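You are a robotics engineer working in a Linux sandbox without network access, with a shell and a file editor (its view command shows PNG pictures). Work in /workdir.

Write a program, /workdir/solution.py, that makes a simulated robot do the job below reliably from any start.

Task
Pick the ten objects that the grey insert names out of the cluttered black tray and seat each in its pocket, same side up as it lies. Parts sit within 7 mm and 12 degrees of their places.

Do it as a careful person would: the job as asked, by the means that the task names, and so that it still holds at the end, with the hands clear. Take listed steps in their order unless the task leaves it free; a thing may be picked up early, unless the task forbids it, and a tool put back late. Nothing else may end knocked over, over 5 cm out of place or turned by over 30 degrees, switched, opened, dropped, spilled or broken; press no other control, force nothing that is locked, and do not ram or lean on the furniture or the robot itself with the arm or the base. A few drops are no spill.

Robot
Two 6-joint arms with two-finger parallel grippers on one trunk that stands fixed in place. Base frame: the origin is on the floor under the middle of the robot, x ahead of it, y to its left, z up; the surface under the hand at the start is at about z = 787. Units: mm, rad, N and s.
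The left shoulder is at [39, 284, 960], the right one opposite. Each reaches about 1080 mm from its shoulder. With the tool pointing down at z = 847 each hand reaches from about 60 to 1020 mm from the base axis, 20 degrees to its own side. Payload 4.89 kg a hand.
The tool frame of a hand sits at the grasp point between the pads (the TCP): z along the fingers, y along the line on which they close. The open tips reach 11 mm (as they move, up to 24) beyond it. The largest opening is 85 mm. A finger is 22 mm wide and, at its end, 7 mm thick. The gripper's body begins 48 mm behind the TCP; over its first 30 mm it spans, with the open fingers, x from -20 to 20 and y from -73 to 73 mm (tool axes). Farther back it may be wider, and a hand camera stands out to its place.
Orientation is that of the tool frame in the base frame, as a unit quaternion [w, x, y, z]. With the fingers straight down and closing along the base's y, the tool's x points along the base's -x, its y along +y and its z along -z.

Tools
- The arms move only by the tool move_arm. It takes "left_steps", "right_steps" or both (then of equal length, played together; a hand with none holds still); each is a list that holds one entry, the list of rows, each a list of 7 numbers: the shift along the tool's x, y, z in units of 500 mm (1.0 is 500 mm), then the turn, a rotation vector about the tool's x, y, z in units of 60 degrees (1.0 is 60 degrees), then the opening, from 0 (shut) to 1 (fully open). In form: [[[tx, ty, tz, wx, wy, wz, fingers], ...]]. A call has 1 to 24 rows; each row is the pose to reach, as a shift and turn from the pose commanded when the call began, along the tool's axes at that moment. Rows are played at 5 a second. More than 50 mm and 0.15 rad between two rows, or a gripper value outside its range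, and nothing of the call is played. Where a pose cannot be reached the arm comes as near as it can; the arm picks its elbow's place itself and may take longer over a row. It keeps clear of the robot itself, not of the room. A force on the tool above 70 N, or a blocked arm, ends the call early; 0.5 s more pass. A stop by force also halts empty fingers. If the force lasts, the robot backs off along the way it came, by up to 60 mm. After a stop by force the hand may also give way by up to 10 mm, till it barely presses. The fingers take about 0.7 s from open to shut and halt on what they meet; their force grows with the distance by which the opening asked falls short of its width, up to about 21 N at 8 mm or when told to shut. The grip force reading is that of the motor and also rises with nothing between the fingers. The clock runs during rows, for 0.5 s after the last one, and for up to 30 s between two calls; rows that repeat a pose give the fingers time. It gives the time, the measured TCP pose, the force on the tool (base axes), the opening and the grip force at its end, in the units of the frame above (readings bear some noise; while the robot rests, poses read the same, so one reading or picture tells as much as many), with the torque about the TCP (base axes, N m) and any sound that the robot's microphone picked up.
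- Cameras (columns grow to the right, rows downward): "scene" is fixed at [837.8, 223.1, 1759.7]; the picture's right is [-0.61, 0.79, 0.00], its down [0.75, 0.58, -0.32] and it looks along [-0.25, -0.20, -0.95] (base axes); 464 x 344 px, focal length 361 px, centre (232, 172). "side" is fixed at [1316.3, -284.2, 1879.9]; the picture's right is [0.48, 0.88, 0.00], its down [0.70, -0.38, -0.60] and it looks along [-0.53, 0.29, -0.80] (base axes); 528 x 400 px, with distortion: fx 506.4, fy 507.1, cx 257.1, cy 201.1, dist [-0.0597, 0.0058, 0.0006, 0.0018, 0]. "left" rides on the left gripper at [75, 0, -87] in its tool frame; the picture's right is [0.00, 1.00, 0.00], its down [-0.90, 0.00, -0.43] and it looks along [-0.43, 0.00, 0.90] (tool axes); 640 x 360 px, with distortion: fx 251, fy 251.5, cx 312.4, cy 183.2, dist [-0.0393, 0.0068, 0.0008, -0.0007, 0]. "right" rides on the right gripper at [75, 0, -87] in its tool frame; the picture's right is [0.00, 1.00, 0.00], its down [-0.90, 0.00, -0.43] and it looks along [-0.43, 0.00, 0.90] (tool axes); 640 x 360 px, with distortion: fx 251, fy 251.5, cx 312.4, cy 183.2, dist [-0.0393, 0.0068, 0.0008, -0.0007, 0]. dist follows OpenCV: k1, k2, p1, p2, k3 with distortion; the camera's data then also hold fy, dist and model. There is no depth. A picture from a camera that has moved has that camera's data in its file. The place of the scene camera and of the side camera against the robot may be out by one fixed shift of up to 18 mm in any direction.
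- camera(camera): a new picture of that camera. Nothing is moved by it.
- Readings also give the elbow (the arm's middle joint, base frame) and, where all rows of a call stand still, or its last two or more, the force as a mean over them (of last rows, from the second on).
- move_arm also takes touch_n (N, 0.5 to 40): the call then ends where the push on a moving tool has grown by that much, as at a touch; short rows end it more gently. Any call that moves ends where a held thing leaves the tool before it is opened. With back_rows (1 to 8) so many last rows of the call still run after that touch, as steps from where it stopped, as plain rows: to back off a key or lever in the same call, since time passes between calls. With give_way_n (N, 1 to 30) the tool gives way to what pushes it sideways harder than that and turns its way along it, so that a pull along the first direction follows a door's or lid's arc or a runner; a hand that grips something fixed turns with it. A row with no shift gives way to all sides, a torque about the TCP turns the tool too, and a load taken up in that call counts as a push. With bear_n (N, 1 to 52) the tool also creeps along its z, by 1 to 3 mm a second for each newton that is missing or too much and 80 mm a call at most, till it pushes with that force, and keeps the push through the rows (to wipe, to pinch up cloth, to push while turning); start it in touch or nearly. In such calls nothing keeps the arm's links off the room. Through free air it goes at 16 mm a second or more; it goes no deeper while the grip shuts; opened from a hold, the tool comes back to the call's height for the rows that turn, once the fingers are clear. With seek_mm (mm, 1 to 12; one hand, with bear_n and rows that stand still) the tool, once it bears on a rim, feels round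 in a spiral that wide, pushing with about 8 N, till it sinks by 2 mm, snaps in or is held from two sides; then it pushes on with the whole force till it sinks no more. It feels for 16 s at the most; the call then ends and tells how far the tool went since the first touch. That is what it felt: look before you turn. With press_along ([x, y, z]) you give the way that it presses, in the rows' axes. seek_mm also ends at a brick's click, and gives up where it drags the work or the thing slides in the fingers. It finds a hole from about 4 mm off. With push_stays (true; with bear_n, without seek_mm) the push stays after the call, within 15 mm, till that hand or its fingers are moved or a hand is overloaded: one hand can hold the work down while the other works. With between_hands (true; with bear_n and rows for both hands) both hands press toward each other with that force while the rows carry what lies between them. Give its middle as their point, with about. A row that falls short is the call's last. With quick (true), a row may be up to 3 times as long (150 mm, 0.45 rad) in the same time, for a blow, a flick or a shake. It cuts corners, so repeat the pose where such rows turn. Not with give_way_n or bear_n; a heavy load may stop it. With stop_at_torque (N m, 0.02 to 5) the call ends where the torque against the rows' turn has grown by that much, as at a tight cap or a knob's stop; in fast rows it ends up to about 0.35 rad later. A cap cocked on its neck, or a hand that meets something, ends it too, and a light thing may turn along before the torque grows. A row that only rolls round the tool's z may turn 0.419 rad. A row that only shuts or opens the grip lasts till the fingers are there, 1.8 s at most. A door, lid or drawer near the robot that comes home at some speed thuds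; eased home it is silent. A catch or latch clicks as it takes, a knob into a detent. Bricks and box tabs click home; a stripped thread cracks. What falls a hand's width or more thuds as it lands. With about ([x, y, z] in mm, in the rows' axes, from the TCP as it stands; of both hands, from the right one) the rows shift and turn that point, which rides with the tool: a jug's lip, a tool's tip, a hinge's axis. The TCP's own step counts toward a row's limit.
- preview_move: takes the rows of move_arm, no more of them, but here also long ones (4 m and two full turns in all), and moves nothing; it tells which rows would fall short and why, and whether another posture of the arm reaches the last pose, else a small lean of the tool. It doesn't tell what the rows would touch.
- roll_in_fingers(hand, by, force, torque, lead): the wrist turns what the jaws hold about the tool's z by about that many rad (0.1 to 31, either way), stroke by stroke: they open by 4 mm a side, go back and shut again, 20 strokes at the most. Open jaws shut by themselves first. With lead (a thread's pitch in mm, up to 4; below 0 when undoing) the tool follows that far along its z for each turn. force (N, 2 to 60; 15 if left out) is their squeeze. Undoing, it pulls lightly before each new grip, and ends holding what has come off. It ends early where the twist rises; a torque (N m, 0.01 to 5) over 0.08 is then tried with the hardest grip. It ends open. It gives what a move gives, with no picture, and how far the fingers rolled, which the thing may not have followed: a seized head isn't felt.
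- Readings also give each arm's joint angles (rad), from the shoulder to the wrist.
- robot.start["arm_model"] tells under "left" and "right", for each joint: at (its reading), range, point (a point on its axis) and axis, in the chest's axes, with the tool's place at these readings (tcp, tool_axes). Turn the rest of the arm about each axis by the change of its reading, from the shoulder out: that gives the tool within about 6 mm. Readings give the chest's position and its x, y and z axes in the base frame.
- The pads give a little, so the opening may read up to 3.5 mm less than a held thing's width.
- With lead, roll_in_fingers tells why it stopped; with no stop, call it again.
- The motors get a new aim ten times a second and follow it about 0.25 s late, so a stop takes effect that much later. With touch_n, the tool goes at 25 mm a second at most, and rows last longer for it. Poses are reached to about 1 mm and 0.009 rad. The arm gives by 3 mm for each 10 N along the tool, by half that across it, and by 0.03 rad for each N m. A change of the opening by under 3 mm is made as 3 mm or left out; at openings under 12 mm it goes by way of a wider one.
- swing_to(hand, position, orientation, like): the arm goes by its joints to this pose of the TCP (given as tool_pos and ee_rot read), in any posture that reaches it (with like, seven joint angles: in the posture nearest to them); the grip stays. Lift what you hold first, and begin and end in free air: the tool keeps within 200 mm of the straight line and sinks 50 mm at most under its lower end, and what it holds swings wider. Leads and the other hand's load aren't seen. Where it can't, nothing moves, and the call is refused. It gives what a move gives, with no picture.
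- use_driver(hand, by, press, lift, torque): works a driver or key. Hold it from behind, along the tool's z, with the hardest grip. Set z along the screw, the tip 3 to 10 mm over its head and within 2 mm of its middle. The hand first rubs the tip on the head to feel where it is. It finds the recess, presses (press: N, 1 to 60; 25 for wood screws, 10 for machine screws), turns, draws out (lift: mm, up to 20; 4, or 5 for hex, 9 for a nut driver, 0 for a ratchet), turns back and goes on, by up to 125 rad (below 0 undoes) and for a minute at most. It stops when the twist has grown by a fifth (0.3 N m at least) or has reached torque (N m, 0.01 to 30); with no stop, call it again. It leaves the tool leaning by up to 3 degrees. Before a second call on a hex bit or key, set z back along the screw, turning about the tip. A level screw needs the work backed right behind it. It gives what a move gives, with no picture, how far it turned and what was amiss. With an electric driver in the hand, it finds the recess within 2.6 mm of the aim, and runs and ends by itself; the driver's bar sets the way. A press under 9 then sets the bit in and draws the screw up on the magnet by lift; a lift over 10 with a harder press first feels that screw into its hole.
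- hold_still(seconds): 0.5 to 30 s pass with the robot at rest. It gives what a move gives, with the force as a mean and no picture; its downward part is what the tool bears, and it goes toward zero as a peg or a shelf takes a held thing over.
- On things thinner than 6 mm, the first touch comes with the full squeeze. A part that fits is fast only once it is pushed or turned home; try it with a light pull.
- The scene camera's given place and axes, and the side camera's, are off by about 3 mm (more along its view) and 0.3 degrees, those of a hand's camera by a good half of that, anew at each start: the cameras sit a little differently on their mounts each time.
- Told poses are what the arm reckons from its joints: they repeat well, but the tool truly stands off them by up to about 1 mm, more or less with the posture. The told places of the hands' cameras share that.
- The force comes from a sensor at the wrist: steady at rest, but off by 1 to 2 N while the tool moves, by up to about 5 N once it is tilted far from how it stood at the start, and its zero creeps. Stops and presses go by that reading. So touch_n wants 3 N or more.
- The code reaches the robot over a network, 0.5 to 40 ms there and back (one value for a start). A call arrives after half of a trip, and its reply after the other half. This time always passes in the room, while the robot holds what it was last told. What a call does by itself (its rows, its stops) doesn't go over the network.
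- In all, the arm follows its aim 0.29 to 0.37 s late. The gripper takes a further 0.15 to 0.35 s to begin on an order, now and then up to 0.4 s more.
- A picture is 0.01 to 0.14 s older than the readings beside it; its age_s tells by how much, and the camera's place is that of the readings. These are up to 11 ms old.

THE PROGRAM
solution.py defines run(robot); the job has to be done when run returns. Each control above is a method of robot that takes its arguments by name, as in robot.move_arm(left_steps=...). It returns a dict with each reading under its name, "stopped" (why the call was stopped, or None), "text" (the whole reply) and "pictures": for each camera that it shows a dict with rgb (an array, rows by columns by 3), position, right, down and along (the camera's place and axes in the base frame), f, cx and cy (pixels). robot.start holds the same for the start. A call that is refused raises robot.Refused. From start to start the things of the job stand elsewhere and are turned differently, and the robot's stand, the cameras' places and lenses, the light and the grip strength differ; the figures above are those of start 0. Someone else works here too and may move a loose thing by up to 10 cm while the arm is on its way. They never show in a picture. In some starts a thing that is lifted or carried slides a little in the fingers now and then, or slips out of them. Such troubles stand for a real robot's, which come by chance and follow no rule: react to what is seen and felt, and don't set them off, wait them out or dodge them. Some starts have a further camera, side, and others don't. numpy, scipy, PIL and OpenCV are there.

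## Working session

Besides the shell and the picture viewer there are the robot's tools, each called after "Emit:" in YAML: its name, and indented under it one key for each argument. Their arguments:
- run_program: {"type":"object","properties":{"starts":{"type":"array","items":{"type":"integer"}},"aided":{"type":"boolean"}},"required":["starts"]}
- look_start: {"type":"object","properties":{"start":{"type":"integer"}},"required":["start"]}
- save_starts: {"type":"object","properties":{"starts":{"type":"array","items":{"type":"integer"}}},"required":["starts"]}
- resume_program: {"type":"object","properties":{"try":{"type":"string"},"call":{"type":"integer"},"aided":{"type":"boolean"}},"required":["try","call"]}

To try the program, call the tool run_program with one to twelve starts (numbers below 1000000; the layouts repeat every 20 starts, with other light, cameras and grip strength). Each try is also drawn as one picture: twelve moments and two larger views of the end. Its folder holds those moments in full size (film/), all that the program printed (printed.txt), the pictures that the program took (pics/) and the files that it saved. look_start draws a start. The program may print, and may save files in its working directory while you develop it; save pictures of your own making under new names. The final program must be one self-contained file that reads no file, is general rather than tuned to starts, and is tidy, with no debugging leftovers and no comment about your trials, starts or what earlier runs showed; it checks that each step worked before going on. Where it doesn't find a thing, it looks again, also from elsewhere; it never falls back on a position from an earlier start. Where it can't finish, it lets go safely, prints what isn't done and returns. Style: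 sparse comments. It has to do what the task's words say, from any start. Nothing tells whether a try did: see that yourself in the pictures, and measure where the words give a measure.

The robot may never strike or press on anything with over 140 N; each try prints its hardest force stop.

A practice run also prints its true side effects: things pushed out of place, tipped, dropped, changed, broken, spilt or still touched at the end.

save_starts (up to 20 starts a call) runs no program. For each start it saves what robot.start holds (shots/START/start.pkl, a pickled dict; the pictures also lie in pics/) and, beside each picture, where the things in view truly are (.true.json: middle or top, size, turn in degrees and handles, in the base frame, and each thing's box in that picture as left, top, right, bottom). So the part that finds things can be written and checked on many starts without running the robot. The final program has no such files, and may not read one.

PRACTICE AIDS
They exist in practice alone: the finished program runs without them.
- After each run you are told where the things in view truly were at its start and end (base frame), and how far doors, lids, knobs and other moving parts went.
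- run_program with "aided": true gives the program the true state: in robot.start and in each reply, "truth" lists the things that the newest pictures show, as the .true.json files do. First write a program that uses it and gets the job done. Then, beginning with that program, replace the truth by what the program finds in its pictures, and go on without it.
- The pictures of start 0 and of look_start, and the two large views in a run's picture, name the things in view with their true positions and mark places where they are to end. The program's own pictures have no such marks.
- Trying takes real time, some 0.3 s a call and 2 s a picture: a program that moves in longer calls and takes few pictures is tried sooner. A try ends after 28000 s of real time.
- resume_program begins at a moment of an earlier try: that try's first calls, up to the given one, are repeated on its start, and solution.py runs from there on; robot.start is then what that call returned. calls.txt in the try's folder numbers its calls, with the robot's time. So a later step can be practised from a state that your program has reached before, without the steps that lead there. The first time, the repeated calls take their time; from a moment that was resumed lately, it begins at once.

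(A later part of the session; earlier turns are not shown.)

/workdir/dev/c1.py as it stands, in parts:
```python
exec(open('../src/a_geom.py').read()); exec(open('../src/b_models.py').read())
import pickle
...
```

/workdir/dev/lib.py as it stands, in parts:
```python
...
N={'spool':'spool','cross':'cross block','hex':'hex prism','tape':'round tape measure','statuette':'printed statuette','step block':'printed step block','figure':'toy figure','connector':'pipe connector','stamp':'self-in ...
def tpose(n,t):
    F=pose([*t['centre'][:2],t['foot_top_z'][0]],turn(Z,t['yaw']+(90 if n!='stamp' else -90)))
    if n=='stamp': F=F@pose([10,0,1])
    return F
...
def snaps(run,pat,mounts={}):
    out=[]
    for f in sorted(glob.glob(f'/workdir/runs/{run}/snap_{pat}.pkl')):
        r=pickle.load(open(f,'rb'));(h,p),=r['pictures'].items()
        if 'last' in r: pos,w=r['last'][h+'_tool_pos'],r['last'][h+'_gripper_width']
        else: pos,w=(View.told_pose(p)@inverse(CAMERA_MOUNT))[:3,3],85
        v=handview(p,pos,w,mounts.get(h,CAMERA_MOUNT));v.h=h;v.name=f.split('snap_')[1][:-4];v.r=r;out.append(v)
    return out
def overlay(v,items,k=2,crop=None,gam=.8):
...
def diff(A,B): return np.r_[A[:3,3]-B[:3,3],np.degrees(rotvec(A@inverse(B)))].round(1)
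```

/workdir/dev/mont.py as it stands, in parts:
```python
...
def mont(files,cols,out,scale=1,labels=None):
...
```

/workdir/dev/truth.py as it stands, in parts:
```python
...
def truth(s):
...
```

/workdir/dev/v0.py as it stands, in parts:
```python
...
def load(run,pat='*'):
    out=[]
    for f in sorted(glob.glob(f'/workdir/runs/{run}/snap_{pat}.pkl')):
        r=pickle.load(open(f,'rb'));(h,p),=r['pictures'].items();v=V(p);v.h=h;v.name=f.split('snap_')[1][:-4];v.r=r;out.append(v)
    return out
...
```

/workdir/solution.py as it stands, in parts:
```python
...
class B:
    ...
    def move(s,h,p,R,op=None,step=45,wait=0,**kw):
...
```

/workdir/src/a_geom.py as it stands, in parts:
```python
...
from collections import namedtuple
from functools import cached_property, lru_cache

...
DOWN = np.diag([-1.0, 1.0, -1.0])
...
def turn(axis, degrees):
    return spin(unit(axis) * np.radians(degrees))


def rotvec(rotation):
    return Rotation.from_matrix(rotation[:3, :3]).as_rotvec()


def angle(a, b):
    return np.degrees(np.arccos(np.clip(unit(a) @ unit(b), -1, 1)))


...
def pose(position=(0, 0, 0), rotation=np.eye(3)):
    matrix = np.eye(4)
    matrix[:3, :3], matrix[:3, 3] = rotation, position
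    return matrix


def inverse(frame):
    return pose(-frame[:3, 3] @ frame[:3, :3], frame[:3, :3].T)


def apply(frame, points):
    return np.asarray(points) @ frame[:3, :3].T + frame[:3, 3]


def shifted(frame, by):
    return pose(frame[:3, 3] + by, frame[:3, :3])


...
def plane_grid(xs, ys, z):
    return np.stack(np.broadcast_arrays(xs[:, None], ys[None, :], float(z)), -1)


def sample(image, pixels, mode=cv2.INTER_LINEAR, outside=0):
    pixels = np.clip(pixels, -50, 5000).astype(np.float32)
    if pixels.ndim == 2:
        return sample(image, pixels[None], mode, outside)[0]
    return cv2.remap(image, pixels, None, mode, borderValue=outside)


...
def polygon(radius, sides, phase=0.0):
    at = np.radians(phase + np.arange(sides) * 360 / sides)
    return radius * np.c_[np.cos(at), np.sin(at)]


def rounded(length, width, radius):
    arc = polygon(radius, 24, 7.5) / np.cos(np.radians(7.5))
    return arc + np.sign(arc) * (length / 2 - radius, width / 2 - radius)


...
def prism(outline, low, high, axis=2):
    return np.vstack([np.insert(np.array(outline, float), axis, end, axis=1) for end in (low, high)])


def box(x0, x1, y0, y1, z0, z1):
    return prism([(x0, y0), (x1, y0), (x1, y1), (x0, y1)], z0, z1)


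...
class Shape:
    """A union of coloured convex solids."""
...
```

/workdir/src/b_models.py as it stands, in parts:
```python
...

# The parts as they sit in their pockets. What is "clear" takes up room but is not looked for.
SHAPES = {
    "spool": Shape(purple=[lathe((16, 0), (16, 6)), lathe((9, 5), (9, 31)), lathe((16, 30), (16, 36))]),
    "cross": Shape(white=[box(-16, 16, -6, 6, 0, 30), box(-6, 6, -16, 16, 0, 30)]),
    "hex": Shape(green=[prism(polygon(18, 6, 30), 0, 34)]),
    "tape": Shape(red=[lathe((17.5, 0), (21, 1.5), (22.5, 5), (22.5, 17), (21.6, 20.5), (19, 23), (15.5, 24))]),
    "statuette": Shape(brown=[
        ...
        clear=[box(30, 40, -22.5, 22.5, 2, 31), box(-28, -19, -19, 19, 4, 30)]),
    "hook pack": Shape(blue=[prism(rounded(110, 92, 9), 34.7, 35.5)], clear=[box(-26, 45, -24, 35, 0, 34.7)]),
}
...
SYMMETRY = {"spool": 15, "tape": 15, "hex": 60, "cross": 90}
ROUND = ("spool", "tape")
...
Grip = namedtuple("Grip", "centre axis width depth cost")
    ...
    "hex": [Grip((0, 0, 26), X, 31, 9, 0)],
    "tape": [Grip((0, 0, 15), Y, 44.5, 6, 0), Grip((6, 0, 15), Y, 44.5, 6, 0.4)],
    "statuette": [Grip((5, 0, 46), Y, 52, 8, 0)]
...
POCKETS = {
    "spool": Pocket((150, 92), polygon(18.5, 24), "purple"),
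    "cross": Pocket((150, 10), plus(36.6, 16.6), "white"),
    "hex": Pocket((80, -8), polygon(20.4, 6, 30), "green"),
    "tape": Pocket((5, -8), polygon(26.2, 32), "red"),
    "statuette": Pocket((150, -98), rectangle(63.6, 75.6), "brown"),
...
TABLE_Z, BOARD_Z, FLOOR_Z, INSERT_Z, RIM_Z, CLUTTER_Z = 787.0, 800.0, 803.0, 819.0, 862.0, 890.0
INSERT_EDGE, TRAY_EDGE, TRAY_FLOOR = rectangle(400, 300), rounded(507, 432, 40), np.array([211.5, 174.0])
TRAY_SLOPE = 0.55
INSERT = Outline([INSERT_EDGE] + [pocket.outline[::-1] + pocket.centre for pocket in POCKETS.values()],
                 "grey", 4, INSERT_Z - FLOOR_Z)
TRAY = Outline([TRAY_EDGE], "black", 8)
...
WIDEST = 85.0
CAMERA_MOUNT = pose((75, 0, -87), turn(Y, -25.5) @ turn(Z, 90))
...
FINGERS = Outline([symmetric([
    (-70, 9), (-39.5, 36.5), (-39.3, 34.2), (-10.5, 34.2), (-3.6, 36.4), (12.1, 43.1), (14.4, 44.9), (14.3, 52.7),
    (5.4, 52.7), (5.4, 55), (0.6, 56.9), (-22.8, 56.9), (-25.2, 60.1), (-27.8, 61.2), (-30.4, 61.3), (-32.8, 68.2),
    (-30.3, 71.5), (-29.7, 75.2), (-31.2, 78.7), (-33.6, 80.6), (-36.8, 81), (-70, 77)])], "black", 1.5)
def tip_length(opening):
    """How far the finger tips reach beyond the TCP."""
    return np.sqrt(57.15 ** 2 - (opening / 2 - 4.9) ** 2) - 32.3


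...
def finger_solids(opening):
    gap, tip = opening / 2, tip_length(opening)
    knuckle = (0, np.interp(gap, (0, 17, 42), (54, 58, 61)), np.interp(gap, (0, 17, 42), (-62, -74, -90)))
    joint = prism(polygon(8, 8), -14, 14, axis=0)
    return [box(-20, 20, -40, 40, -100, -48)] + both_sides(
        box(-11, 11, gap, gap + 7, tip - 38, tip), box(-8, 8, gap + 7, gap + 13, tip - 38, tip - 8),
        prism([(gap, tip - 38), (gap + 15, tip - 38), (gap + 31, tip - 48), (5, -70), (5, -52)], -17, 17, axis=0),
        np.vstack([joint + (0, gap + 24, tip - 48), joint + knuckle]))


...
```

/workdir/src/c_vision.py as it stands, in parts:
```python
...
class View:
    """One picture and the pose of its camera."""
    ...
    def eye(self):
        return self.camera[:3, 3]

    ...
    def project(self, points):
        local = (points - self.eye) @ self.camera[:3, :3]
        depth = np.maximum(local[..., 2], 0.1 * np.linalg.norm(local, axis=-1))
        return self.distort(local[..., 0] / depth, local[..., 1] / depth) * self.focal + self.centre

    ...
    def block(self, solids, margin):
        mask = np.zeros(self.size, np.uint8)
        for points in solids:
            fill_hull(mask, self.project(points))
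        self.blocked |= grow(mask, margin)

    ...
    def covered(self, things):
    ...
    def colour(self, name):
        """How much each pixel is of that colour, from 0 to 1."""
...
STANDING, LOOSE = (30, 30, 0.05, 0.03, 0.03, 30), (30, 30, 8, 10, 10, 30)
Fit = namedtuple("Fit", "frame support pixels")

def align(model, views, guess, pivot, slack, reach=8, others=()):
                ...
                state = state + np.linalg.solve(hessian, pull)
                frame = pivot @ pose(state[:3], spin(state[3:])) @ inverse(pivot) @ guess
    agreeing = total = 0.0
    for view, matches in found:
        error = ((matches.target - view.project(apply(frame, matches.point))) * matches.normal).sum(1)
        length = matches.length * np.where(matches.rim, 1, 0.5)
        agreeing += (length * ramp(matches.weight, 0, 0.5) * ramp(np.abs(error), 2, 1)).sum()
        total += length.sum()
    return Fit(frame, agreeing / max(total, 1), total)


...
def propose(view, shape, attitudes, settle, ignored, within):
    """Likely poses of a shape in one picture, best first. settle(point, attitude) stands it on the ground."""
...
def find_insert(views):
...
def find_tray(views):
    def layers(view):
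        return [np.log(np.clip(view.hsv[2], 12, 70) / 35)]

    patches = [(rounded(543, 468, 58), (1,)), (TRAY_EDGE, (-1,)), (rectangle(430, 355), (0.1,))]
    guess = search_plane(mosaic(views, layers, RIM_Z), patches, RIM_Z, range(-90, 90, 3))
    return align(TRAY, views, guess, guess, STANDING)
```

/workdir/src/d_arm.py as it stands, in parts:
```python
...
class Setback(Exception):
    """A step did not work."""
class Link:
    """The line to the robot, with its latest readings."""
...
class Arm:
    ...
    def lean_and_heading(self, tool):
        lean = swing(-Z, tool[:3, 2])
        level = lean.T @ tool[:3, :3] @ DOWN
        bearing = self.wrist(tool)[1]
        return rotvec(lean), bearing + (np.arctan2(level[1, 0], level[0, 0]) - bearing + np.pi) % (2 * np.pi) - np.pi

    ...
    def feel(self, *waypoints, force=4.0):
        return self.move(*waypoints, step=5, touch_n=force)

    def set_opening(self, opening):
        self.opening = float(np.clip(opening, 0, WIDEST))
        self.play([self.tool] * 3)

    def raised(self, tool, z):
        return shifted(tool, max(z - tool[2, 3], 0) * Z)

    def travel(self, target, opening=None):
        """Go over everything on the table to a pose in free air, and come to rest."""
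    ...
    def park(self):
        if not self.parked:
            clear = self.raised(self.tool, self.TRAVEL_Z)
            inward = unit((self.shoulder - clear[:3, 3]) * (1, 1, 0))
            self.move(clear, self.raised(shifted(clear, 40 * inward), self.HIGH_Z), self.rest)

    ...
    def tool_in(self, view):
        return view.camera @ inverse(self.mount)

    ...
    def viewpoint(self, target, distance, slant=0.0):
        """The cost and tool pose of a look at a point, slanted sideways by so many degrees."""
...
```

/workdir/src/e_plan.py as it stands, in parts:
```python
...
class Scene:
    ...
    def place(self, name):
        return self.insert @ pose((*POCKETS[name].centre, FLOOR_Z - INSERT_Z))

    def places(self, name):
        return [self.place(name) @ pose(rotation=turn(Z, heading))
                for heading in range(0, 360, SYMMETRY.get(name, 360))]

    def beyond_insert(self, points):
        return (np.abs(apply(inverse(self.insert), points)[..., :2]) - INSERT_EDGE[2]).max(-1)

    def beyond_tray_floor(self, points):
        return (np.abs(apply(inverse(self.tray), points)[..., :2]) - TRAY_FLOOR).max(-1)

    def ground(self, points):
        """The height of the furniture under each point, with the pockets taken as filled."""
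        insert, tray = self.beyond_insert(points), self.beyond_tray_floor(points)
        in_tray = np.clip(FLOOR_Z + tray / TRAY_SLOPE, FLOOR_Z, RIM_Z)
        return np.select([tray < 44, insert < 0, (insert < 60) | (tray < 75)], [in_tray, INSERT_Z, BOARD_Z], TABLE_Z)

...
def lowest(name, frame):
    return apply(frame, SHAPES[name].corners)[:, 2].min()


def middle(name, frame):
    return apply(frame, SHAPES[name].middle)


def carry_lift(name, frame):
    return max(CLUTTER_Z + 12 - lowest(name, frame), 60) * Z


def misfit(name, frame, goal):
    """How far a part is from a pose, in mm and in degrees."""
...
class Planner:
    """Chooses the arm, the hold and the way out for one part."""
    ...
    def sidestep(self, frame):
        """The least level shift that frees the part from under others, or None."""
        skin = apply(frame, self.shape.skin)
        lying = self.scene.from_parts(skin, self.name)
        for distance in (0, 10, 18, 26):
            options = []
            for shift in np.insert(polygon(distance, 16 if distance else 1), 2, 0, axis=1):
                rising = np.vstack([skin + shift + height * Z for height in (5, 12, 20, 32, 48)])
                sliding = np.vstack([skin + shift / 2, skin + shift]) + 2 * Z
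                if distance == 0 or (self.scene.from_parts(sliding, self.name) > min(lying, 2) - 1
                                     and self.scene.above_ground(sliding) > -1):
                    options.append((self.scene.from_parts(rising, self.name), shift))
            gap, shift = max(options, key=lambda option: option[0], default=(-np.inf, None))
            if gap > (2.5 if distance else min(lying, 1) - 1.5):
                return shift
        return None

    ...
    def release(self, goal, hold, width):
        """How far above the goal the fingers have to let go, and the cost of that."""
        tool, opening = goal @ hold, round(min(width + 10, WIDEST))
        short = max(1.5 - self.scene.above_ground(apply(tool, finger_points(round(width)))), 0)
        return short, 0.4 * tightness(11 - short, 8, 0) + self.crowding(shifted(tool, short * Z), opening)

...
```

```bash
cd /workdir; python - <<'EOF'
s=open('src/e_plan.py').read()
s=s.replace("if gap > (2.5 if distance else min(lying, 1) - 1.5):","if gap > (3 if distance else min(lying - 1.5, 1.5)):")
open('src/e_plan.py','w').write(s)
s=open('src/b_models.py').read()
s=s.replace('''Grip((6, 0, 15), Y, 44.5, 6, 0.4)],''','''Grip((6, 0, 15), Y, 44.5, 6, 0.4),
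             Grip((0, 0, 17.5), Y, 44.5, 5, 0.7)],''')
s=s.replace('''Shape(blue=[prism(rounded(110, 92, 9), 34.7, 35.5)], clear=[box(-26, 45, -24, 35, 0, 34.7)]),''','''Shape(blue=[prism(rounded(110, 92, 9), -0.4, 0.4) + CARD],
                       clear=[box(-35.5, 35.5, -29.5, 29.5, 0, 34.5)]),''')
s=s.replace('# The parts as they sit','CARD = np.array([-9.5, -5.5, 35.1])\n\n# The parts as they sit')
open('src/b_models.py','w').write(s)
EOF
cat > src/f_job.py <<'EOF'


# ---------------------------------------------------------------- the job

PACK = "hook pack"
# Far pockets first; in the tray, each part frees the ones after it.
ORDER = ("spool", "cross", "statuette", "hex", "step block", "stamp", "figure", "tape", PACK, "connector")
PLAINEST_FIRST = ("figure", PACK, "hex", "spool", "step block", "statuette", "connector", "tape", "cross", "stamp")
SEEN, SURE = 0.45, 0.7
MOST_MOVES = 600

# The pack's card is too wide for the jaws, so it is pinched by its hanger edge.
HANGER_EDGE = np.array([CARD[0] - 55, 0, CARD[2]])
PINCH_OPENING = 36
PINCH = (pose(HANGER_EDGE, turn(Y, -45) @ turn(Z, -90) @ DOWN)
         @ pose((0, PINCH_OPENING / 2 - 3, 22 - tip_length(PINCH_OPENING))))
PINCHED = pose((0, 0, tip_length(0) - 19), np.array([Z, X, Y]).T) @ pose(-HANGER_EDGE)


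def slack_for(name, slack):
    return (*slack[:5], 0.01) if name in ROUND else slack


def headings(name, attitude=np.eye(3)):
    return [turn(Z, heading) @ attitude for heading in range(0, SYMMETRY.get(name, 360), 15 if name in ROUND else 10)]


def facing_its_barcode(views, frame):
    """The card's outline fits either way round; the barcode tells which is right."""
    barcode = plane_grid(np.arange(-18, -2, 2), np.arange(10, 37, 3), 0).reshape(-1, 3) + CARD
    turned = frame @ pose(CARD, turn(Z, 180)) @ pose(-CARD)
    return min((frame, turned), key=lambda at: sum(
        sample(np.maximum(view.colour("blue"), view.blocked), view.project(apply(at, barcode)), outside=1).sum()
        for view in views))


class Job:
    def __init__(self, robot):
        self.link = Link(robot)
        self.arms = [Arm(self.link, "left"), Arm(self.link, "right")]
        self.scene = Scene()
        self.seated = set()
        self.last_seen = {}
        self.failed_holds = {name: [] for name in ORDER}

    def use(self, arm):
        for other in self.arms:
            if other is not arm:
                other.park()
        return arm

    # ------------------------------------------------------------ finding things

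    def look(self, target, distance, slant=0.0, arms=None):
        options = [(*arm.viewpoint(np.array(target), distance, slant), arm) for arm in arms or self.arms]
        cost, tool, arm = min(options, key=lambda option: option[0] + option[2].parked)
        if cost == np.inf:
            raise Setback("no hand can look there")
        self.use(arm).travel(tool, WIDEST)
        return arm.picture()

    def sweep(self):
        """Pictures from high over the whole table."""
        for y in (-300, 0, 300):
            for x in (500, 800):
                yield self.look((x, y, FLOOR_Z), 420)

    def find_furniture(self):
        views = []
        for camera, picture in self.link.readings["pictures"].items():
            views.append(View(picture))
            if camera in ("left", "right"):
                tool = views[-1].camera @ inverse(CAMERA_MOUNT)
                views[-1].block([apply(tool, solid) for solid in finger_solids(WIDEST)], 10)
        for _ in range(2):
            insert, tray = find_insert(views), find_tray(views)
            if insert.support > 0.25:
                view = self.look(insert.frame[:3, 3], 380)
                insert = align(INSERT, [view], insert.frame, insert.frame, STANDING, 24)
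            if insert.support > 0.6:
                self.scene.insert, self.scene.tray = insert.frame, tray.frame
                return
            views = list(self.sweep())
        raise Setback("the insert was not found")

    def front(self):
        """The x up to which the table is free of the tray and the insert."""
        return min(apply(frame, np.insert(edge, 2, 0, axis=1))[:, 0].min()
                   for frame, edge in ((self.scene.insert, INSERT_EDGE), (self.scene.tray, TRAY_EDGE))) - 30

    def calibrate(self, arm):
        for back, aside in ((130, 150), (170, 300), (90, 50)):
            position = (max(self.front() - back, 290), aside * arm.sign, 940)
            self.use(arm).travel(pose(position, turn(Y, 25) @ DOWN), WIDEST)
            if arm.calibrate():
                return
        print(f"The {arm.side} camera could not be calibrated.")

    def survey(self):
        scene, views = self.scene, []
        for arm in reversed(self.arms):
            self.calibrate(arm)
            for along in (-110, 40):
                target = np.r_[scene.tray[:2, 3], INSERT_Z] + (along, 90 * arm.sign, 0)
                views.append(self.look(target, 330, arms=[arm]))
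        scene.tray = align(TRAY, views, scene.tray, scene.tray, STANDING, 24).frame
        for name in PLAINEST_FIRST:
            fit = self.search(name, views, headings(name), lambda point: scene.beyond_tray_floor(point) < 40)
            if fit.support > SEEN:
                scene.parts[name] = fit.frame

    def search(self, name, views, attitudes, within, slack=STANDING, guesses=()):
        """The best fit of a part to the views, from the guesses and from wherever its colour shows."""
        scene, shape, others = self.scene, SHAPES[name], self.scene.others(name)

        def candidates():
            yield guesses
            for view in views:
                ignored = view.covered(others)
                for pocket in POCKETS.values():
                    rim = np.insert(pocket.outline + pocket.centre, 2, 0, axis=1)
                    cv2.fillPoly(ignored, [view.project(apply(scene.insert, rim)).round().astype(np.int32)], 1)
                distinct = []
                for _, frame in propose(view, shape, attitudes, partial(scene.stand, shape), ignored, within)[:150]:
                    if len(distinct) < 6 and all(max(misfit(name, frame, known)) > 20 for known in distinct):
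                        distinct.append(frame)
                yield distinct

        best = Fit(None, 0.0)
        for frames in candidates():
            fits = [fit_shape(shape, views, frame, slack_for(name, slack), 8, others) for frame in frames]
            best = max([best] + fits, key=lambda fit: fit.support)
            if best.support > SURE:
                break
        if name == PACK and best.support > 0:
            best = best._replace(frame=facing_its_barcode(views, best.frame))
        return best

    def examine(self, name, point, guesses=()):
        """Look for a part near a point from two sides, however it may lie. Notes its pose if it is there."""
        views = [self.look(point, 260, slant) for slant in (-16, 16)]
        fit = self.search(name, views, headings(name), lambda at: np.linalg.norm(at - point) < 170, LOOSE, guesses)
        if fit.support > SEEN:
            self.scene.parts[name] = fit.frame
        return fit.support > SEEN

    def locate(self, name):
        self.scene.parts.pop(name, None)
        if name in self.last_seen and self.examine(name, self.last_seen[name]):
            return
        for view in self.sweep():
            fit = self.search(name, [view], headings(name), lambda point: True)
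            if fit.support > SEEN and self.examine(name, middle(name, fit.frame), [fit.frame]):
                return
        raise Setback("it was not found")

    def lose_sight_of(self, name, point):
        self.scene.parts.pop(name, None)
        self.last_seen[name] = np.r_[point[:2], INSERT_Z]

    def refind(self, name, view):
        """Update a part's pose from a close look. Returns whether it still lies where it was thought to."""
        before = self.scene.parts[name]
        upright = angle(before[:3, 2], Z) < 3
        fit = fit_shape(SHAPES[name], [view], before, slack_for(name, STANDING) if upright else STANDING, 8,
                        self.scene.others(name))
        if fit.support < SEEN:
            self.lose_sight_of(name, middle(name, before))
            return False
        self.scene.parts[name] = fit.frame
        return max(misfit(name, fit.frame, before)) < 5

    def in_hand(self, name, arm, view, held):
        """The held part's pose in the tool frame, as the hand's camera shows it."""
        pads = arm.tool_in(view) @ pose((0, 0, tip_length(arm.width) - 8))
        best = Fit(arm.tool_in(view) @ held, 0.3)
        for slid, pitch in ((0, 0), (7, 0), (3, 15), (3, -15), (3, 30), (3, -30)):
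            guess = pads @ pose(slid * Z, turn(Y, pitch)) @ inverse(pads) @ arm.tool_in(view) @ held
            fit = fit_shape(SHAPES[name], [view], guess, (3, 0.4, 3, 0.5, 3, 0.5), 14, pivot=pads)
            best = max(best, fit, key=lambda option: option.support)
            if best.support > SURE:
                break
        return inverse(arm.tool_in(view)) @ best.frame

    def refit_insert(self, view, hidden_by):
        scene = self.scene
        fit = align(INSERT, [view], scene.insert, scene.insert, STANDING, 8, hidden_by)
        if fit.support < 0.55:
            rough = find_insert([view, View(self.link.picture("scene"))]).frame
            fit = align(INSERT, [view], rough, rough, STANDING, 24, hidden_by[-1:])
            if fit.support < 0.5:
                raise Setback("the insert is out of sight")
        change, scene.insert = fit.frame @ inverse(scene.insert), fit.frame
        for name in self.seated:
            scene.parts[name] = change @ scene.parts[name]
        return change

    def bare_spot(self, radius):
        """A place on the table, in reach of both hands, where nothing lies."""
        x = np.clip(self.front() - 110, 340, 480)
        view = self.look((x, 0, TABLE_Z), 330)
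        _, saturation, value = view.hsv
        disc = np.insert(np.vstack([polygon(r, 60) for r in np.arange(0, radius, 6)]), 2, 0, axis=1)
        spots = plane_grid(x + np.arange(-40, 41, 20), np.arange(-200, 201, 25), TABLE_Z).reshape(-1, 3)
        for spot in sorted(spots, key=lambda at: np.hypot(at[0] - x, at[1])):
            pixels = view.project(spot + disc)
            shades = sample(value, pixels)
            if (sample(saturation, pixels).max() < 0.25 and 0.45 * np.median(shades) < shades.min()
                    and shades.max() < 1.8 * np.median(shades)):
                return spot
        return None

    def is_seated(self, name):
        distance, degrees = misfit(name, self.scene.parts[name], self.scene.place(name))
        return distance < 5.5 and degrees < 7

    def check(self, name, views, expected):
        """See where a part that was set down has come to rest."""
        fit = fit_shape(SHAPES[name], views, expected, slack_for(name, (5, 5, 1, 1.5, 1.5, 5)), 8,
                        self.scene.others(name))
        self.scene.parts[name] = fit.frame
        if fit.support < SEEN or max(misfit(name, fit.frame, expected)) > 5:
            self.lose_sight_of(name, middle(name, expected))
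            self.examine(name, self.last_seen[name], [expected, fit.frame])
        self.seated.discard(name)
        if name in self.scene.parts and self.is_seated(name):
            self.seated.add(name)

    # ------------------------------------------------------------ moving a part

    def plan(self, name):
        """A plan that takes the part to its pocket, or first to the table if that is much easier."""
        scene, frame = self.scene, self.scene.parts[name]
        planner = Planner(scene, name, self.failed_holds[name])

        def by_turn(goals):
            return [(0.6 * np.linalg.norm(rotvec(goal @ inverse(frame))), goal) for goal in goals]

        best = planner.plan(frame, by_turn(scene.places(name)), self.arms, 12)
        if (best is None or best.cost > 3.5) and planner.sidestep(frame) is not None:
            if self.spot is None:
                self.spot = self.bare_spot(85)
            if self.spot is not None:
                stop = pose(self.spot, scene.insert[:3, :3])
                onward = planner.plan(stop, [(0, scene.place(name))], self.arms, 12)
                stops = [stop @ pose(rotation=turn(Z, heading)) for heading in range(0, 360, 30)]
                if onward:
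                    limit = best.cost - onward.cost - 1 if best else 12
                    best = planner.plan(frame, by_turn(stops), self.arms, limit) or best
        if best is None:
            raise Setback("there is no room to take it")
        return best

    def approach(self, name):
        """Bring a hand over the part, and make sure that it is still there."""
        for _ in range(4):
            if name not in self.scene.parts:
                self.locate(name)
            plan, frame = self.plan(name), self.scene.parts[name]
            arm = self.use(plan.arm)
            arm.travel(arm.raised(shifted(frame @ plan.hold, 70 * Z), arm.TRAVEL_Z), plan.opening)
            if self.refind(name, arm.picture()):
                return plan
        raise Setback("it is not where it seemed to be")

    def grasp(self, name, plan):
        """Close the fingers on the part. Returns its pose in the tool frame."""
        arm, frame = plan.arm, self.scene.parts[name]
        tool = frame @ plan.hold
        arm.feel(arm.raised(tool, arm.tool[2, 3] - 10), tool, force=5)
        if arm.tool[2, 3] - tool[2, 3] < 0.5 * plan.grip.depth + 1:
            arm.set_opening(0)
            if abs(arm.width - plan.grip.width) < 2.5 + 0.1 * plan.grip.width:
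                held = inverse(arm.tool) @ frame
                held[1, 3] = inverse(plan.hold)[1, 3]
                return pose(held[:3, 3], plan.hold[:3, :3].T)
            arm.set_opening(plan.opening)
        self.failed_holds[name].append(plan.hold)
        self.lose_sight_of(name, middle(name, frame))
        raise Setback("the fingers did not get round it")

    def lower(self, name, arm, held, goal):
        """Lower the held part until it rests at the goal, feeling round for a pocket's opening."""
        short = Planner(self.scene, name).release(goal, inverse(held), arm.width)[0]
        tool = goal @ inverse(held)
        rim = self.scene.ground(middle(name, goal)) - lowest(name, goal)
        arm.move(shifted(tool, (rim + 14) * Z), step=25)
        for nudge in [np.zeros(3)] + [side * 2.2 * axis for axis in (X, Y) for side in (1, -1)]:
            above = shifted(tool, nudge + (rim + 4) * Z)
            arm.feel(above, shifted(tool, nudge + (short - 1.5) * Z))
            if arm.tool[2, 3] - tool[2, 3] < max(rim - 8, short + 1.5, 5):
                return True
            arm.move(above)
        return False

    def deliver(self, name, plan, held):
        arm, goal = plan.arm, plan.goal
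        for _ in range(3):
            arm.travel(shifted(goal @ inverse(held), carry_lift(name, goal)))
            if arm.width < 0.5 * plan.grip.width:
                raise Setback("it slipped out of the fingers")
            view = arm.picture()
            held = self.in_hand(name, arm, view, held)
            if self.scene.beyond_insert(goal[:3, 3]) < 0:
                hidden_by = self.scene.others(name) + [(SHAPES[name], arm.tool_in(view) @ held)]
                goal = self.refit_insert(view, hidden_by) @ goal
            if self.lower(name, arm, held, goal):
                return goal
        raise Setback("it does not go in")

    def let_go(self, arm):
        arm.set_opening(arm.width + 10)
        arm.move(shifted(arm.tool, 25 * Z), arm.raised(shifted(arm.tool, 80 * Z), arm.TRAVEL_Z), step=25, pause=2)

    def transfer(self, name):
        plan = self.approach(name)
        arm, frame = plan.arm, self.scene.parts[name]
        held = self.grasp(name, plan)
        freed = shifted(arm.tool, plan.sidestep + 2 * Z)
        lifted = shifted(freed, carry_lift(name, frame))
        try:
            if plan.sidestep.any():
                arm.move(shifted(arm.tool, 2 * Z), freed, step=6)
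            arm.move(lifted, step=18)
            goal = self.deliver(name, plan, held)
        except Setback:
            arm.set_opening(0)
            if arm.width > 3:
                arm.travel(lifted)
                arm.feel(freed)
                self.let_go(arm)
            self.lose_sight_of(name, arm.tool[:3, 3])
            raise
        self.let_go(arm)
        self.failed_holds[name].clear()
        self.check(name, [arm.picture()], goal)

    # ------------------------------------------------------------ the hook pack

    def transfer_pack(self):
        scene = self.scene
        for _ in range(3):
            if PACK not in scene.parts:
                self.locate(PACK)
            if self.refind(PACK, self.look(middle(PACK, scene.parts[PACK]), 230, arms=self.arms[:1])):
                break
        arm, frame = self.arms[0], scene.parts[PACK]
        tool = frame @ PINCH
        back = tool @ pose(-45 * Z)
        arm.travel(arm.raised(back, arm.TRAVEL_Z), PINCH_OPENING)
        if not arm.feel(back, tool, force=5):
            raise Setback("the fingers did not get round the card")
        arm.set_opening(0)
        drawn = shifted(arm.tool, 10 * Z - 35 * frame[:3, 0])
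        arm.move(drawn, step=6)
        arm.move(shifted(drawn, 130 * Z), step=18)
        toe = np.array([35.5, 0, 0])
        dipped = scene.place(PACK) @ pose(toe - 10 * X, turn(Y, 36)) @ pose(-toe) @ inverse(PINCHED)
        arm.travel(shifted(dipped, 100 * Z))
        arm.picture()
        arm.move(shifted(dipped, 35 * Z), step=25)
        arm.feel(shifted(dipped, -6 * Z), force=3)
        arm.picture()
        arm.set_opening(PINCH_OPENING)
        flat = scene.place(PACK) @ PINCH
        arm.feel(flat)
        arm.picture()
        arm.move(flat @ pose(-45 * Z), step=10)
        self.check(PACK, [self.look(middle(PACK, scene.place(PACK)), 230)], scene.place(PACK))

    # ------------------------------------------------------------ all of them

    def seat(self, name):
        for _ in range(3):
            if name in self.seated or self.link.moves > MOST_MOVES:
                return
            try:
                self.transfer_pack() if name == PACK else self.transfer(name)
            except Setback as setback:
                print(f"{name}: {setback}")

    def work(self):
        self.find_furniture()
        self.survey()
        for _ in range(3):
            for name in ORDER:
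                self.seat(name)


def run(robot):
    job = Job(robot)
    try:
        job.work()
    except Setback as setback:
        print(f"Stopped: {setback}")
    for arm in job.arms:
        arm.park()
    missing = [name for name in ORDER if name not in job.seated]
    print("Not seated: " + ", ".join(missing) if missing else "All ten parts are seated.")
EOF
sed -i 's/from functools import cached_property, lru_cache/from functools import cached_property, lru_cache, partial/' src/a_geom.py
sed -i 's/Fit = namedtuple("Fit", "frame support pixels")/Fit = namedtuple("Fit", "frame support")/; s/return Fit(frame, agreeing \/ max(total, 1), total)/return Fit(frame, agreeing \/ max(total, 1))/' src/c_vision.py
sed -i 's/        self.last_seen = {}/        self.last_seen = {}\n        self.spot = None/' src/f_job.py
cat > dev/hooks.py <<'EOF'


# ======== development hooks
import pickle as _pk, time as _time, traceback as _tb, sys as _sys
np.set_printoptions(suppress=True, linewidth=200, precision=1)
_N={'spool':'spool','cross':'cross block','hex':'hex prism','tape':'round tape measure','statuette':'printed statuette','step block':'printed step block','figure':'toy figure','connector':'pipe connector','stamp':'self-inking stamp','hook pack':'wall hook pack'}
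class _Stop(BaseException): pass
class _D: calls=0; t0=_time.time(); truth={}; job=None; c0=None
def _d(A,B): return np.r_[A[:3,3]-B[:3,3],np.degrees(rotvec(A@inverse(B)))]
def _p(A): return np.r_[A[:3,3],np.degrees(rotvec(A))] if A is not None else None
def _t(n):
    t=_D.truth.get(_N[n]); return '' if not t else f" TRUE {t['centre']} yaw {t['yaw']} tilt {t['tilt']} z {t['foot_top_z']}"
def _state():
    j=_D.job
    return dict(insert=j.scene.insert,tray=j.scene.tray,parts=dict(j.scene.parts),seated=set(j.seated),last_seen=dict(j.last_seen),spot=j.spot,mounts=[a.mount for a in j.arms],openings=[a.opening for a in j.arms])
def _wrap(cls,name):
    def deco(f):
        old=getattr(cls,name); setattr(cls,name,lambda self,*a,**k:f(old,self,*a,**k))
    return deco
@_wrap(Link,'move')
def _(old,self,**k):
    if _D.c0 is None: _D.c0=self.readings['clock']
    if _D.calls>_MAXCALLS or self.readings['clock']-_D.c0>_MAXCLOCK: raise _Stop()
    r=old(self,**k); _D.calls+=1; R=self.readings; h='left' if 'left_steps' in k else 'right'
    f=_sys._getframe(); names=[]
    while f: names.append(f.f_code.co_name); f=f.f_back
    names=[n for n in names if n not in('_','<lambda>','play','move')][:2]
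    extra=[l[:150] for l in R['text'].split('\n') if not l.startswith(('left_','right_','chest','clock','stopped in row')) and l.strip()]
    print(f"   #{_D.calls} {R['clock']:.0f}s {h[0]} {'<'.join(names)} n{len(k[h+'_steps'][0])} {R[h+'_tool_pos']} w{R[h+'_gripper_width']} g{R[h+'_grip_force']} F{R[h+'_wrist_force']}",(r or '').replace('the force on the tool changed by as much as was asked','TOUCH')[:110],*extra)
    return r
def _picture(self,camera):
    r=self.robot.camera(camera=camera); _D.calls+=1
    _D.truth={t['name']:t for t in r.get('truth',[])}
    _D.last=r
    return r['pictures'][camera]
Link.picture=_picture
@_wrap(Arm,'picture')
def _(old,self):
    v=old(self); v.n=_D.calls; r=dict(_D.last); r['last']={k:x for k,x in self.link.readings.items() if k!='pictures'}; r['mount']=self.mount; r['state']=_state()
    _pk.dump(r,open(f'snap_{_D.calls:03d}.pkl','wb')); return v
@_wrap(Arm,'calibrate')
def _(old,self):
    r=old(self); print('CAL',self.side,r,_d(self.mount,CAMERA_MOUNT)); return r
_LOG=[]
_fit_shape,_align=fit_shape,align
def fit_shape(shape,views,guess,*a,**k):
    f=_fit_shape(shape,views,guess,*a,**k); who=_sys._getframe(1).f_code.co_name; n=[n for n in SHAPES if SHAPES[n] is shape][0]
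    if who not in('search','<listcomp>'):
        print(f"FIT {who} {n} v{[getattr(v,'n',0) for v in views]} s{f.support:.2f} at {middle(n,f.frame)} {_p(f.frame)[3:]} d{_d(f.frame,guess)}{_t(n)}"); _LOG.append((who,n,[getattr(v,'n',0) for v in views],guess,f.frame,f.support))
    return f
def align(model,views,guess,*a,**k):
    f=_align(model,views,guess,*a,**k)
    if isinstance(model,Outline): print('OUT',{id(INSERT):'insert',id(TRAY):'tray',id(FINGERS):'fingers'}.get(id(model)),f's{f.support:.2f}',_p(f.frame))
    return f
@_wrap(Job,'search')
def _(old,self,n,views,*a,**k):
    t=_time.process_time(); f=old(self,n,views,*a,**k)
    print(f"SEARCH {n} v{[getattr(v,'n',0) for v in views]} s{f.support:.2f} {_p(f.frame)} {_time.process_time()-t:.1f}s{_t(n)}")
    if f.frame is not None: _LOG.append(('search',n,[getattr(v,'n',0) for v in views],f.frame,f.frame,f.support))
    return f
@_wrap(Job,'plan')
def _(old,self,n):
    p=old(self,n); l,h=p.arm.lean_and_heading(self.scene.parts[n]@p.hold)
    print(f"PLAN {n} cost {p.cost:.1f} {p.arm.side} grip{p.grip.centre} tilt {np.degrees(np.linalg.norm(l)):.0f} yaw {np.degrees(h):.0f} op {p.opening} side {p.sidestep} goal {_p(p.goal)}"); return p
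@_wrap(Job,'seat')
def _(old,self,n):
    if n not in self.seated:
        print(f'=== {n} call {_D.calls} real {_time.time()-_D.t0:.0f}s'); _pk.dump(_state(),open(f'state_{_D.calls:03d}.pkl','wb'))
        old(self,n); print('===',n,'SEATED' if n in self.seated else 'NOT SEATED')
@_wrap(Job,'__init__')
def _(old,self,robot):
    old(self,robot); _D.job=self
    if _RESUME:
        s=_pk.loads(bytes.fromhex(_RESUME)); sc=self.scene; sc.insert,sc.tray,sc.parts=s['insert'],s['tray'],s['parts']; self.seated,self.last_seen,self.spot=s['seated'],s['last_seen'],s['spot']
        for a,m,o in zip(self.arms,s['mounts'],s['openings']): a.mount,a.opening=m,o
        self.find_furniture=self.survey=lambda:None
        if 'left_tool_pos' not in robot.start: self.link.readings=robot.hold_still(seconds=0.5)
_run=run
def run(robot):
    try: (_CUSTOM if '_CUSTOM' in globals() else _run)(robot)
    except _Stop: print('BUDGET')
    except Exception: _tb.print_exc(file=_sys.stdout)
    _pk.dump(_LOG,open('fits.pkl','wb')); print(f'real {_time.time()-_D.t0:.0f}s calls {_D.calls}')
EOF
cat > build.py <<'EOF'
import sys,glob,argparse
p=argparse.ArgumentParser(); p.add_argument('--final',action='store_true'); p.add_argument('--resume'); p.add_argument('--extra'); p.add_argument('--calls',default=330); p.add_argument('--clock',default=800)
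a=p.parse_args()
s=''.join(open(f).read() for f in sorted(glob.glob('/workdir/src/*.py')))
if not a.final:
    s+=f"\n_MAXCALLS={a.calls}\n_MAXCLOCK={a.clock}\n_RESUME={open(a.resume,'rb').read().hex() if a.resume else ''!r}\n"
    s+="import builtins as _b\n_LF=[]\ndef print(*a,**k):\n    if not _LF: _LF.append(open('log.txt','w'))\n    _b.print(*a,file=_LF[0],flush=True)\n    if a and not str(a[0]).startswith(('   #','FIT','OUT','SEARCH','PLAN','CAL','===')): _b.print(*a)\n"
    s+=open('/workdir/dev/hooks.py').read()
    if a.extra: s+=open(a.extra).read()
compile(s,'solution.py','exec'); open('/workdir/solution.py','w').write(s); print(len(s.split('\n')),'lines')
EOF
cat > dev/x1.py <<'EOF'
def _CUSTOM(robot):
    job=Job(robot); job.find_furniture(); job.survey()
    for n in ORDER[:8]: job.seat(n)
    _pk.dump(_state(),open(f'state_{_D.calls:03d}.pkl','wb'))
EOF
python build.py --extra dev/x1.py --calls 190 --clock 420
cat > dev/u4.py <<'EOF'
from lib import *
M=pickle.load(open('mounts.pkl','rb')); T=truth(3); mo={h:M['3',h] for h in('left','right')}
A=snaps('003_start3','*',mo); vs=[A[12],A[11],A[0]]
class R: start={}
j=Job(R); sc=j.scene; sc.insert=pose([690,170,819]); G=pose([719,-214,862])
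for d in ([15,10,0],[-15,-10,0],[0,0,0]):
    g=shifted(G,d); f=align(TRAY,vs,g,g,STANDING,24); print(diff(f.frame,G),f.support)
sc.tray=G
for n in PLAINEST_FIRST:
    t=time.time(); f=j.search(n,vs,headings(n),lambda p:sc.beyond_tray_floor(p)<40); sc.parts[n]=f.frame
    print(n,round(f.support,2),diff(f.frame,tpose(n,T[N[n]])),round(time.time()-t,1))
mont([overlay(v,[(TRAY,G)],2) for v in vs[:2]],1,'../view/a.png')
EOF
cd dev; sed -i "s/if n=='stamp': F=F@pose(\[10,0,1\])/if n=='stamp': F=F@pose([6.5,0,1])\n    if n=='hook pack': F=F@pose(-CARD*[1,1,0])/" lib.py; python u4.py
```

```text
1565 lines
[-2.3 -1.3  0.   0.   0.   1.5] 0.5419782237374274
[-2.3 -1.3  0.   0.   0.   1.5] 0.541863307773834
[-2.3 -1.3  0.   0.   0.   1.5] 0.5424005594528836
figure 0.76 [-0.1 -1.9 -0.2 -0.   0.  -0.1] 2.0
hook pack 0.54 [-0.5 -2.2 -0.  -0.  -0.  -0.1] 1.1
hex 0.89 [  0.   -1.    0.   -0.    0.  -60.6] 0.3
spool 0.81 [ 0.1 -1.5  0.  -0.  -0.  -0. ] 0.1
step block 0.69 [-1.  -0.9  0.  -0.   0.   1.4] 1.7
statuette 0.71 [ 0.4 -1.2  0.   0.  -0.  -0.7] 1.1
connector 0.8 [-2.6 -0.   0.7  0.  -0.  -0.7] 0.7
tape 0.74 [ 0.5 -3.3  0.  -0.   0.  -0. ] 0.2
cross 0.81 [-0.4 -1.2  0.   0.  -0.  -0.2] 0.3
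stamp 0.84 [-0.7  0.2 -0.   0.   0.   0.2] 0.5
```

View /workdir/view/a.png

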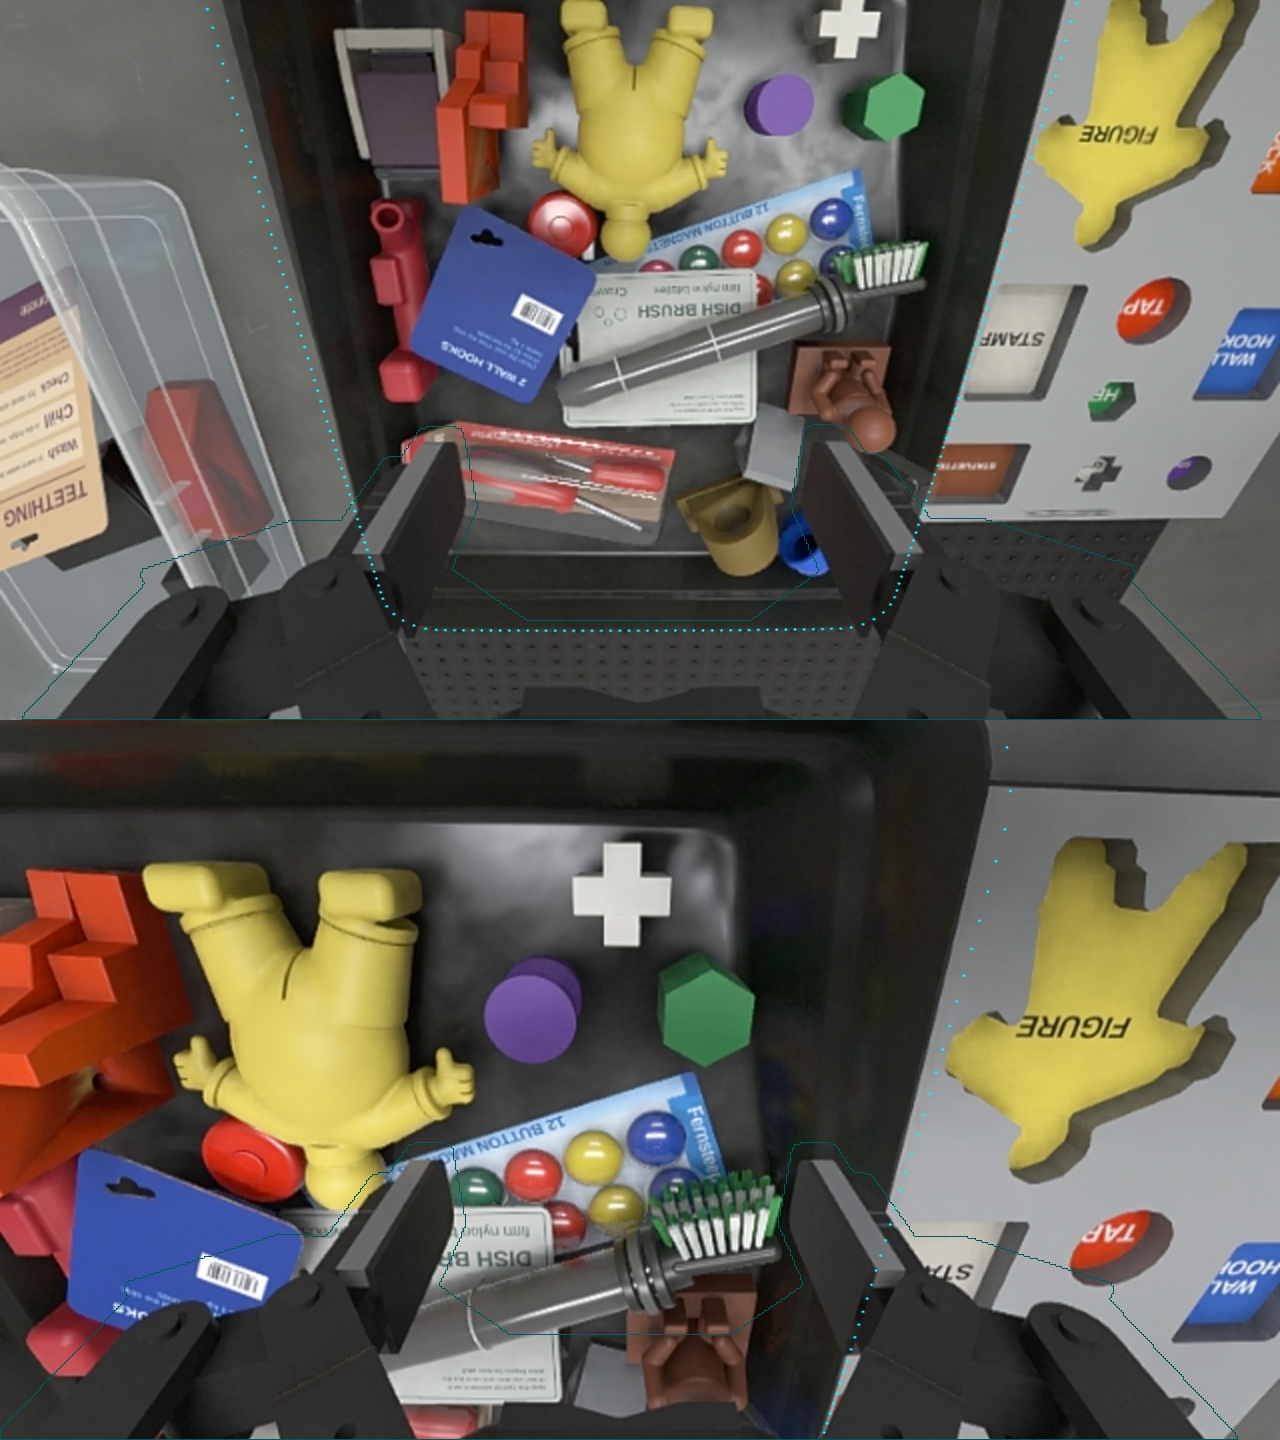

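```bash
cd /workdir; sed -i 's/rounded(507, 432, 40)/rounded(499, 424, 36)/; s/(gap + 31, tip - 48), (5, -70), (5, -52)\]/(gap + 31, tip - 48), (20, -88), (6, -80)]/; s/return \[box(-20, 20, -40, 40, -100, -48)\]/return [box(-20, 20, -40, 40, -100, -62)]/' src/b_models.py; sed -i 's/rounded(543, 468, 58)/rounded(535, 460, 54)/' src/c_vision.py; python build.py --extra dev/x1.py --calls 190 --clock 420
```

```text
1565 lines
```

Emit:
run_program:
  starts: [9]
  aided: true

```text
start 9: the program ran to its end; ended at 238 s after 125 calls; force stops 0; side effects: none; picture: runs/008_start9/film.png
truly, at the start (base frame, mm): toy figure middle [688.0, -120.0, 824.0], turned -93.0 degrees; printed step block middle [667.0, -200.0, 840.0], turned -94.0 degrees; wall hook pack middle [790.0, -206.0, 821.0], turned -119.0 degrees; pipe connector middle [787.0, -275.0, 828.0], turned -90.0 degrees; self-inking stamp middle [661.0, -251.0, 821.0], turned 89.0 degrees; round tape measure middle [738.0, -164.0, 815.0], turned -90.0 degrees; hex prism middle [667.0, 31.0, 820.0], turned 0.0 degrees; spool middle [667.0, -32.0, 821.0], turned -90.0 degrees; cross block middle [626.0, 0.0, 818.0], turned -90.0 degrees; printed statuette middle [853.0, 39.0, 846.0], turned -90.0 degrees; square peg middle [530.0, 402.0, 822.0], turned -78.0 degrees; stamp grip middle [675.0, -252.0, 820.0], slid to -0.0 (shut 0.0, open 11.0); square peg middle [455.0, 406.0, 822.0], turned -84.0 degrees; square peg middle [380.0, 410.0, 822.0], turned -90.0 degrees; kit insert middle [790.0, 270.0, 809.0], turned -90.0 degrees; magnet pack middle [773.0, -51.0, 809.0], turned -70.0 degrees
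truly, at the end (base frame, mm): toy figure middle [678.0, 197.0, 827.0], turned -91.0 degrees; printed step block middle [660.0, 310.0, 843.0], turned -90.0 degrees; wall hook pack middle [790.0, -206.0, 821.0], turned -119.0 degrees; pipe connector middle [787.0, -275.0, 828.0], turned -90.0 degrees; self-inking stamp middle [815.0, 172.0, 824.0], turned 90.0 degrees; round tape measure middle [794.0, 259.0, 818.0], turned -91.0 degrees; hex prism middle [870.0, 262.0, 823.0], turned -31.0 degrees; spool middle [941.0, 361.0, 824.0], turned -91.0 degrees; cross block middle [941.0, 279.0, 821.0], turned -90.0 degrees; printed statuette middle [940.0, 172.0, 849.0], turned -90.0 degrees; kit insert middle [790.0, 270.0, 809.0], turned -90.0 degrees; stamp grip middle [830.0, 172.0, 823.0], slid to -0.0 (shut 0.0, open 11.0); empty blister middle [945.0, 78.0, 840.0], turned -90.0 degrees; square peg middle [530.0, 402.0, 822.0], turned -78.0 degrees; dish brush middle [801.0, -53.0, 841.0], turned -71.0 degrees; wedge block middle [905.0, -6.0, 824.0], turned -110.0 degrees
truly, parts that move: stamp grip slides from 0 (shut) to 11 (open) mm: -0 at the start, -0 to -0 on the way, -0 at the end
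figure: stopped in row 5 (left hand): the held thing left the tool; the commanded pose is now the measured one
real 236s calls 125
```

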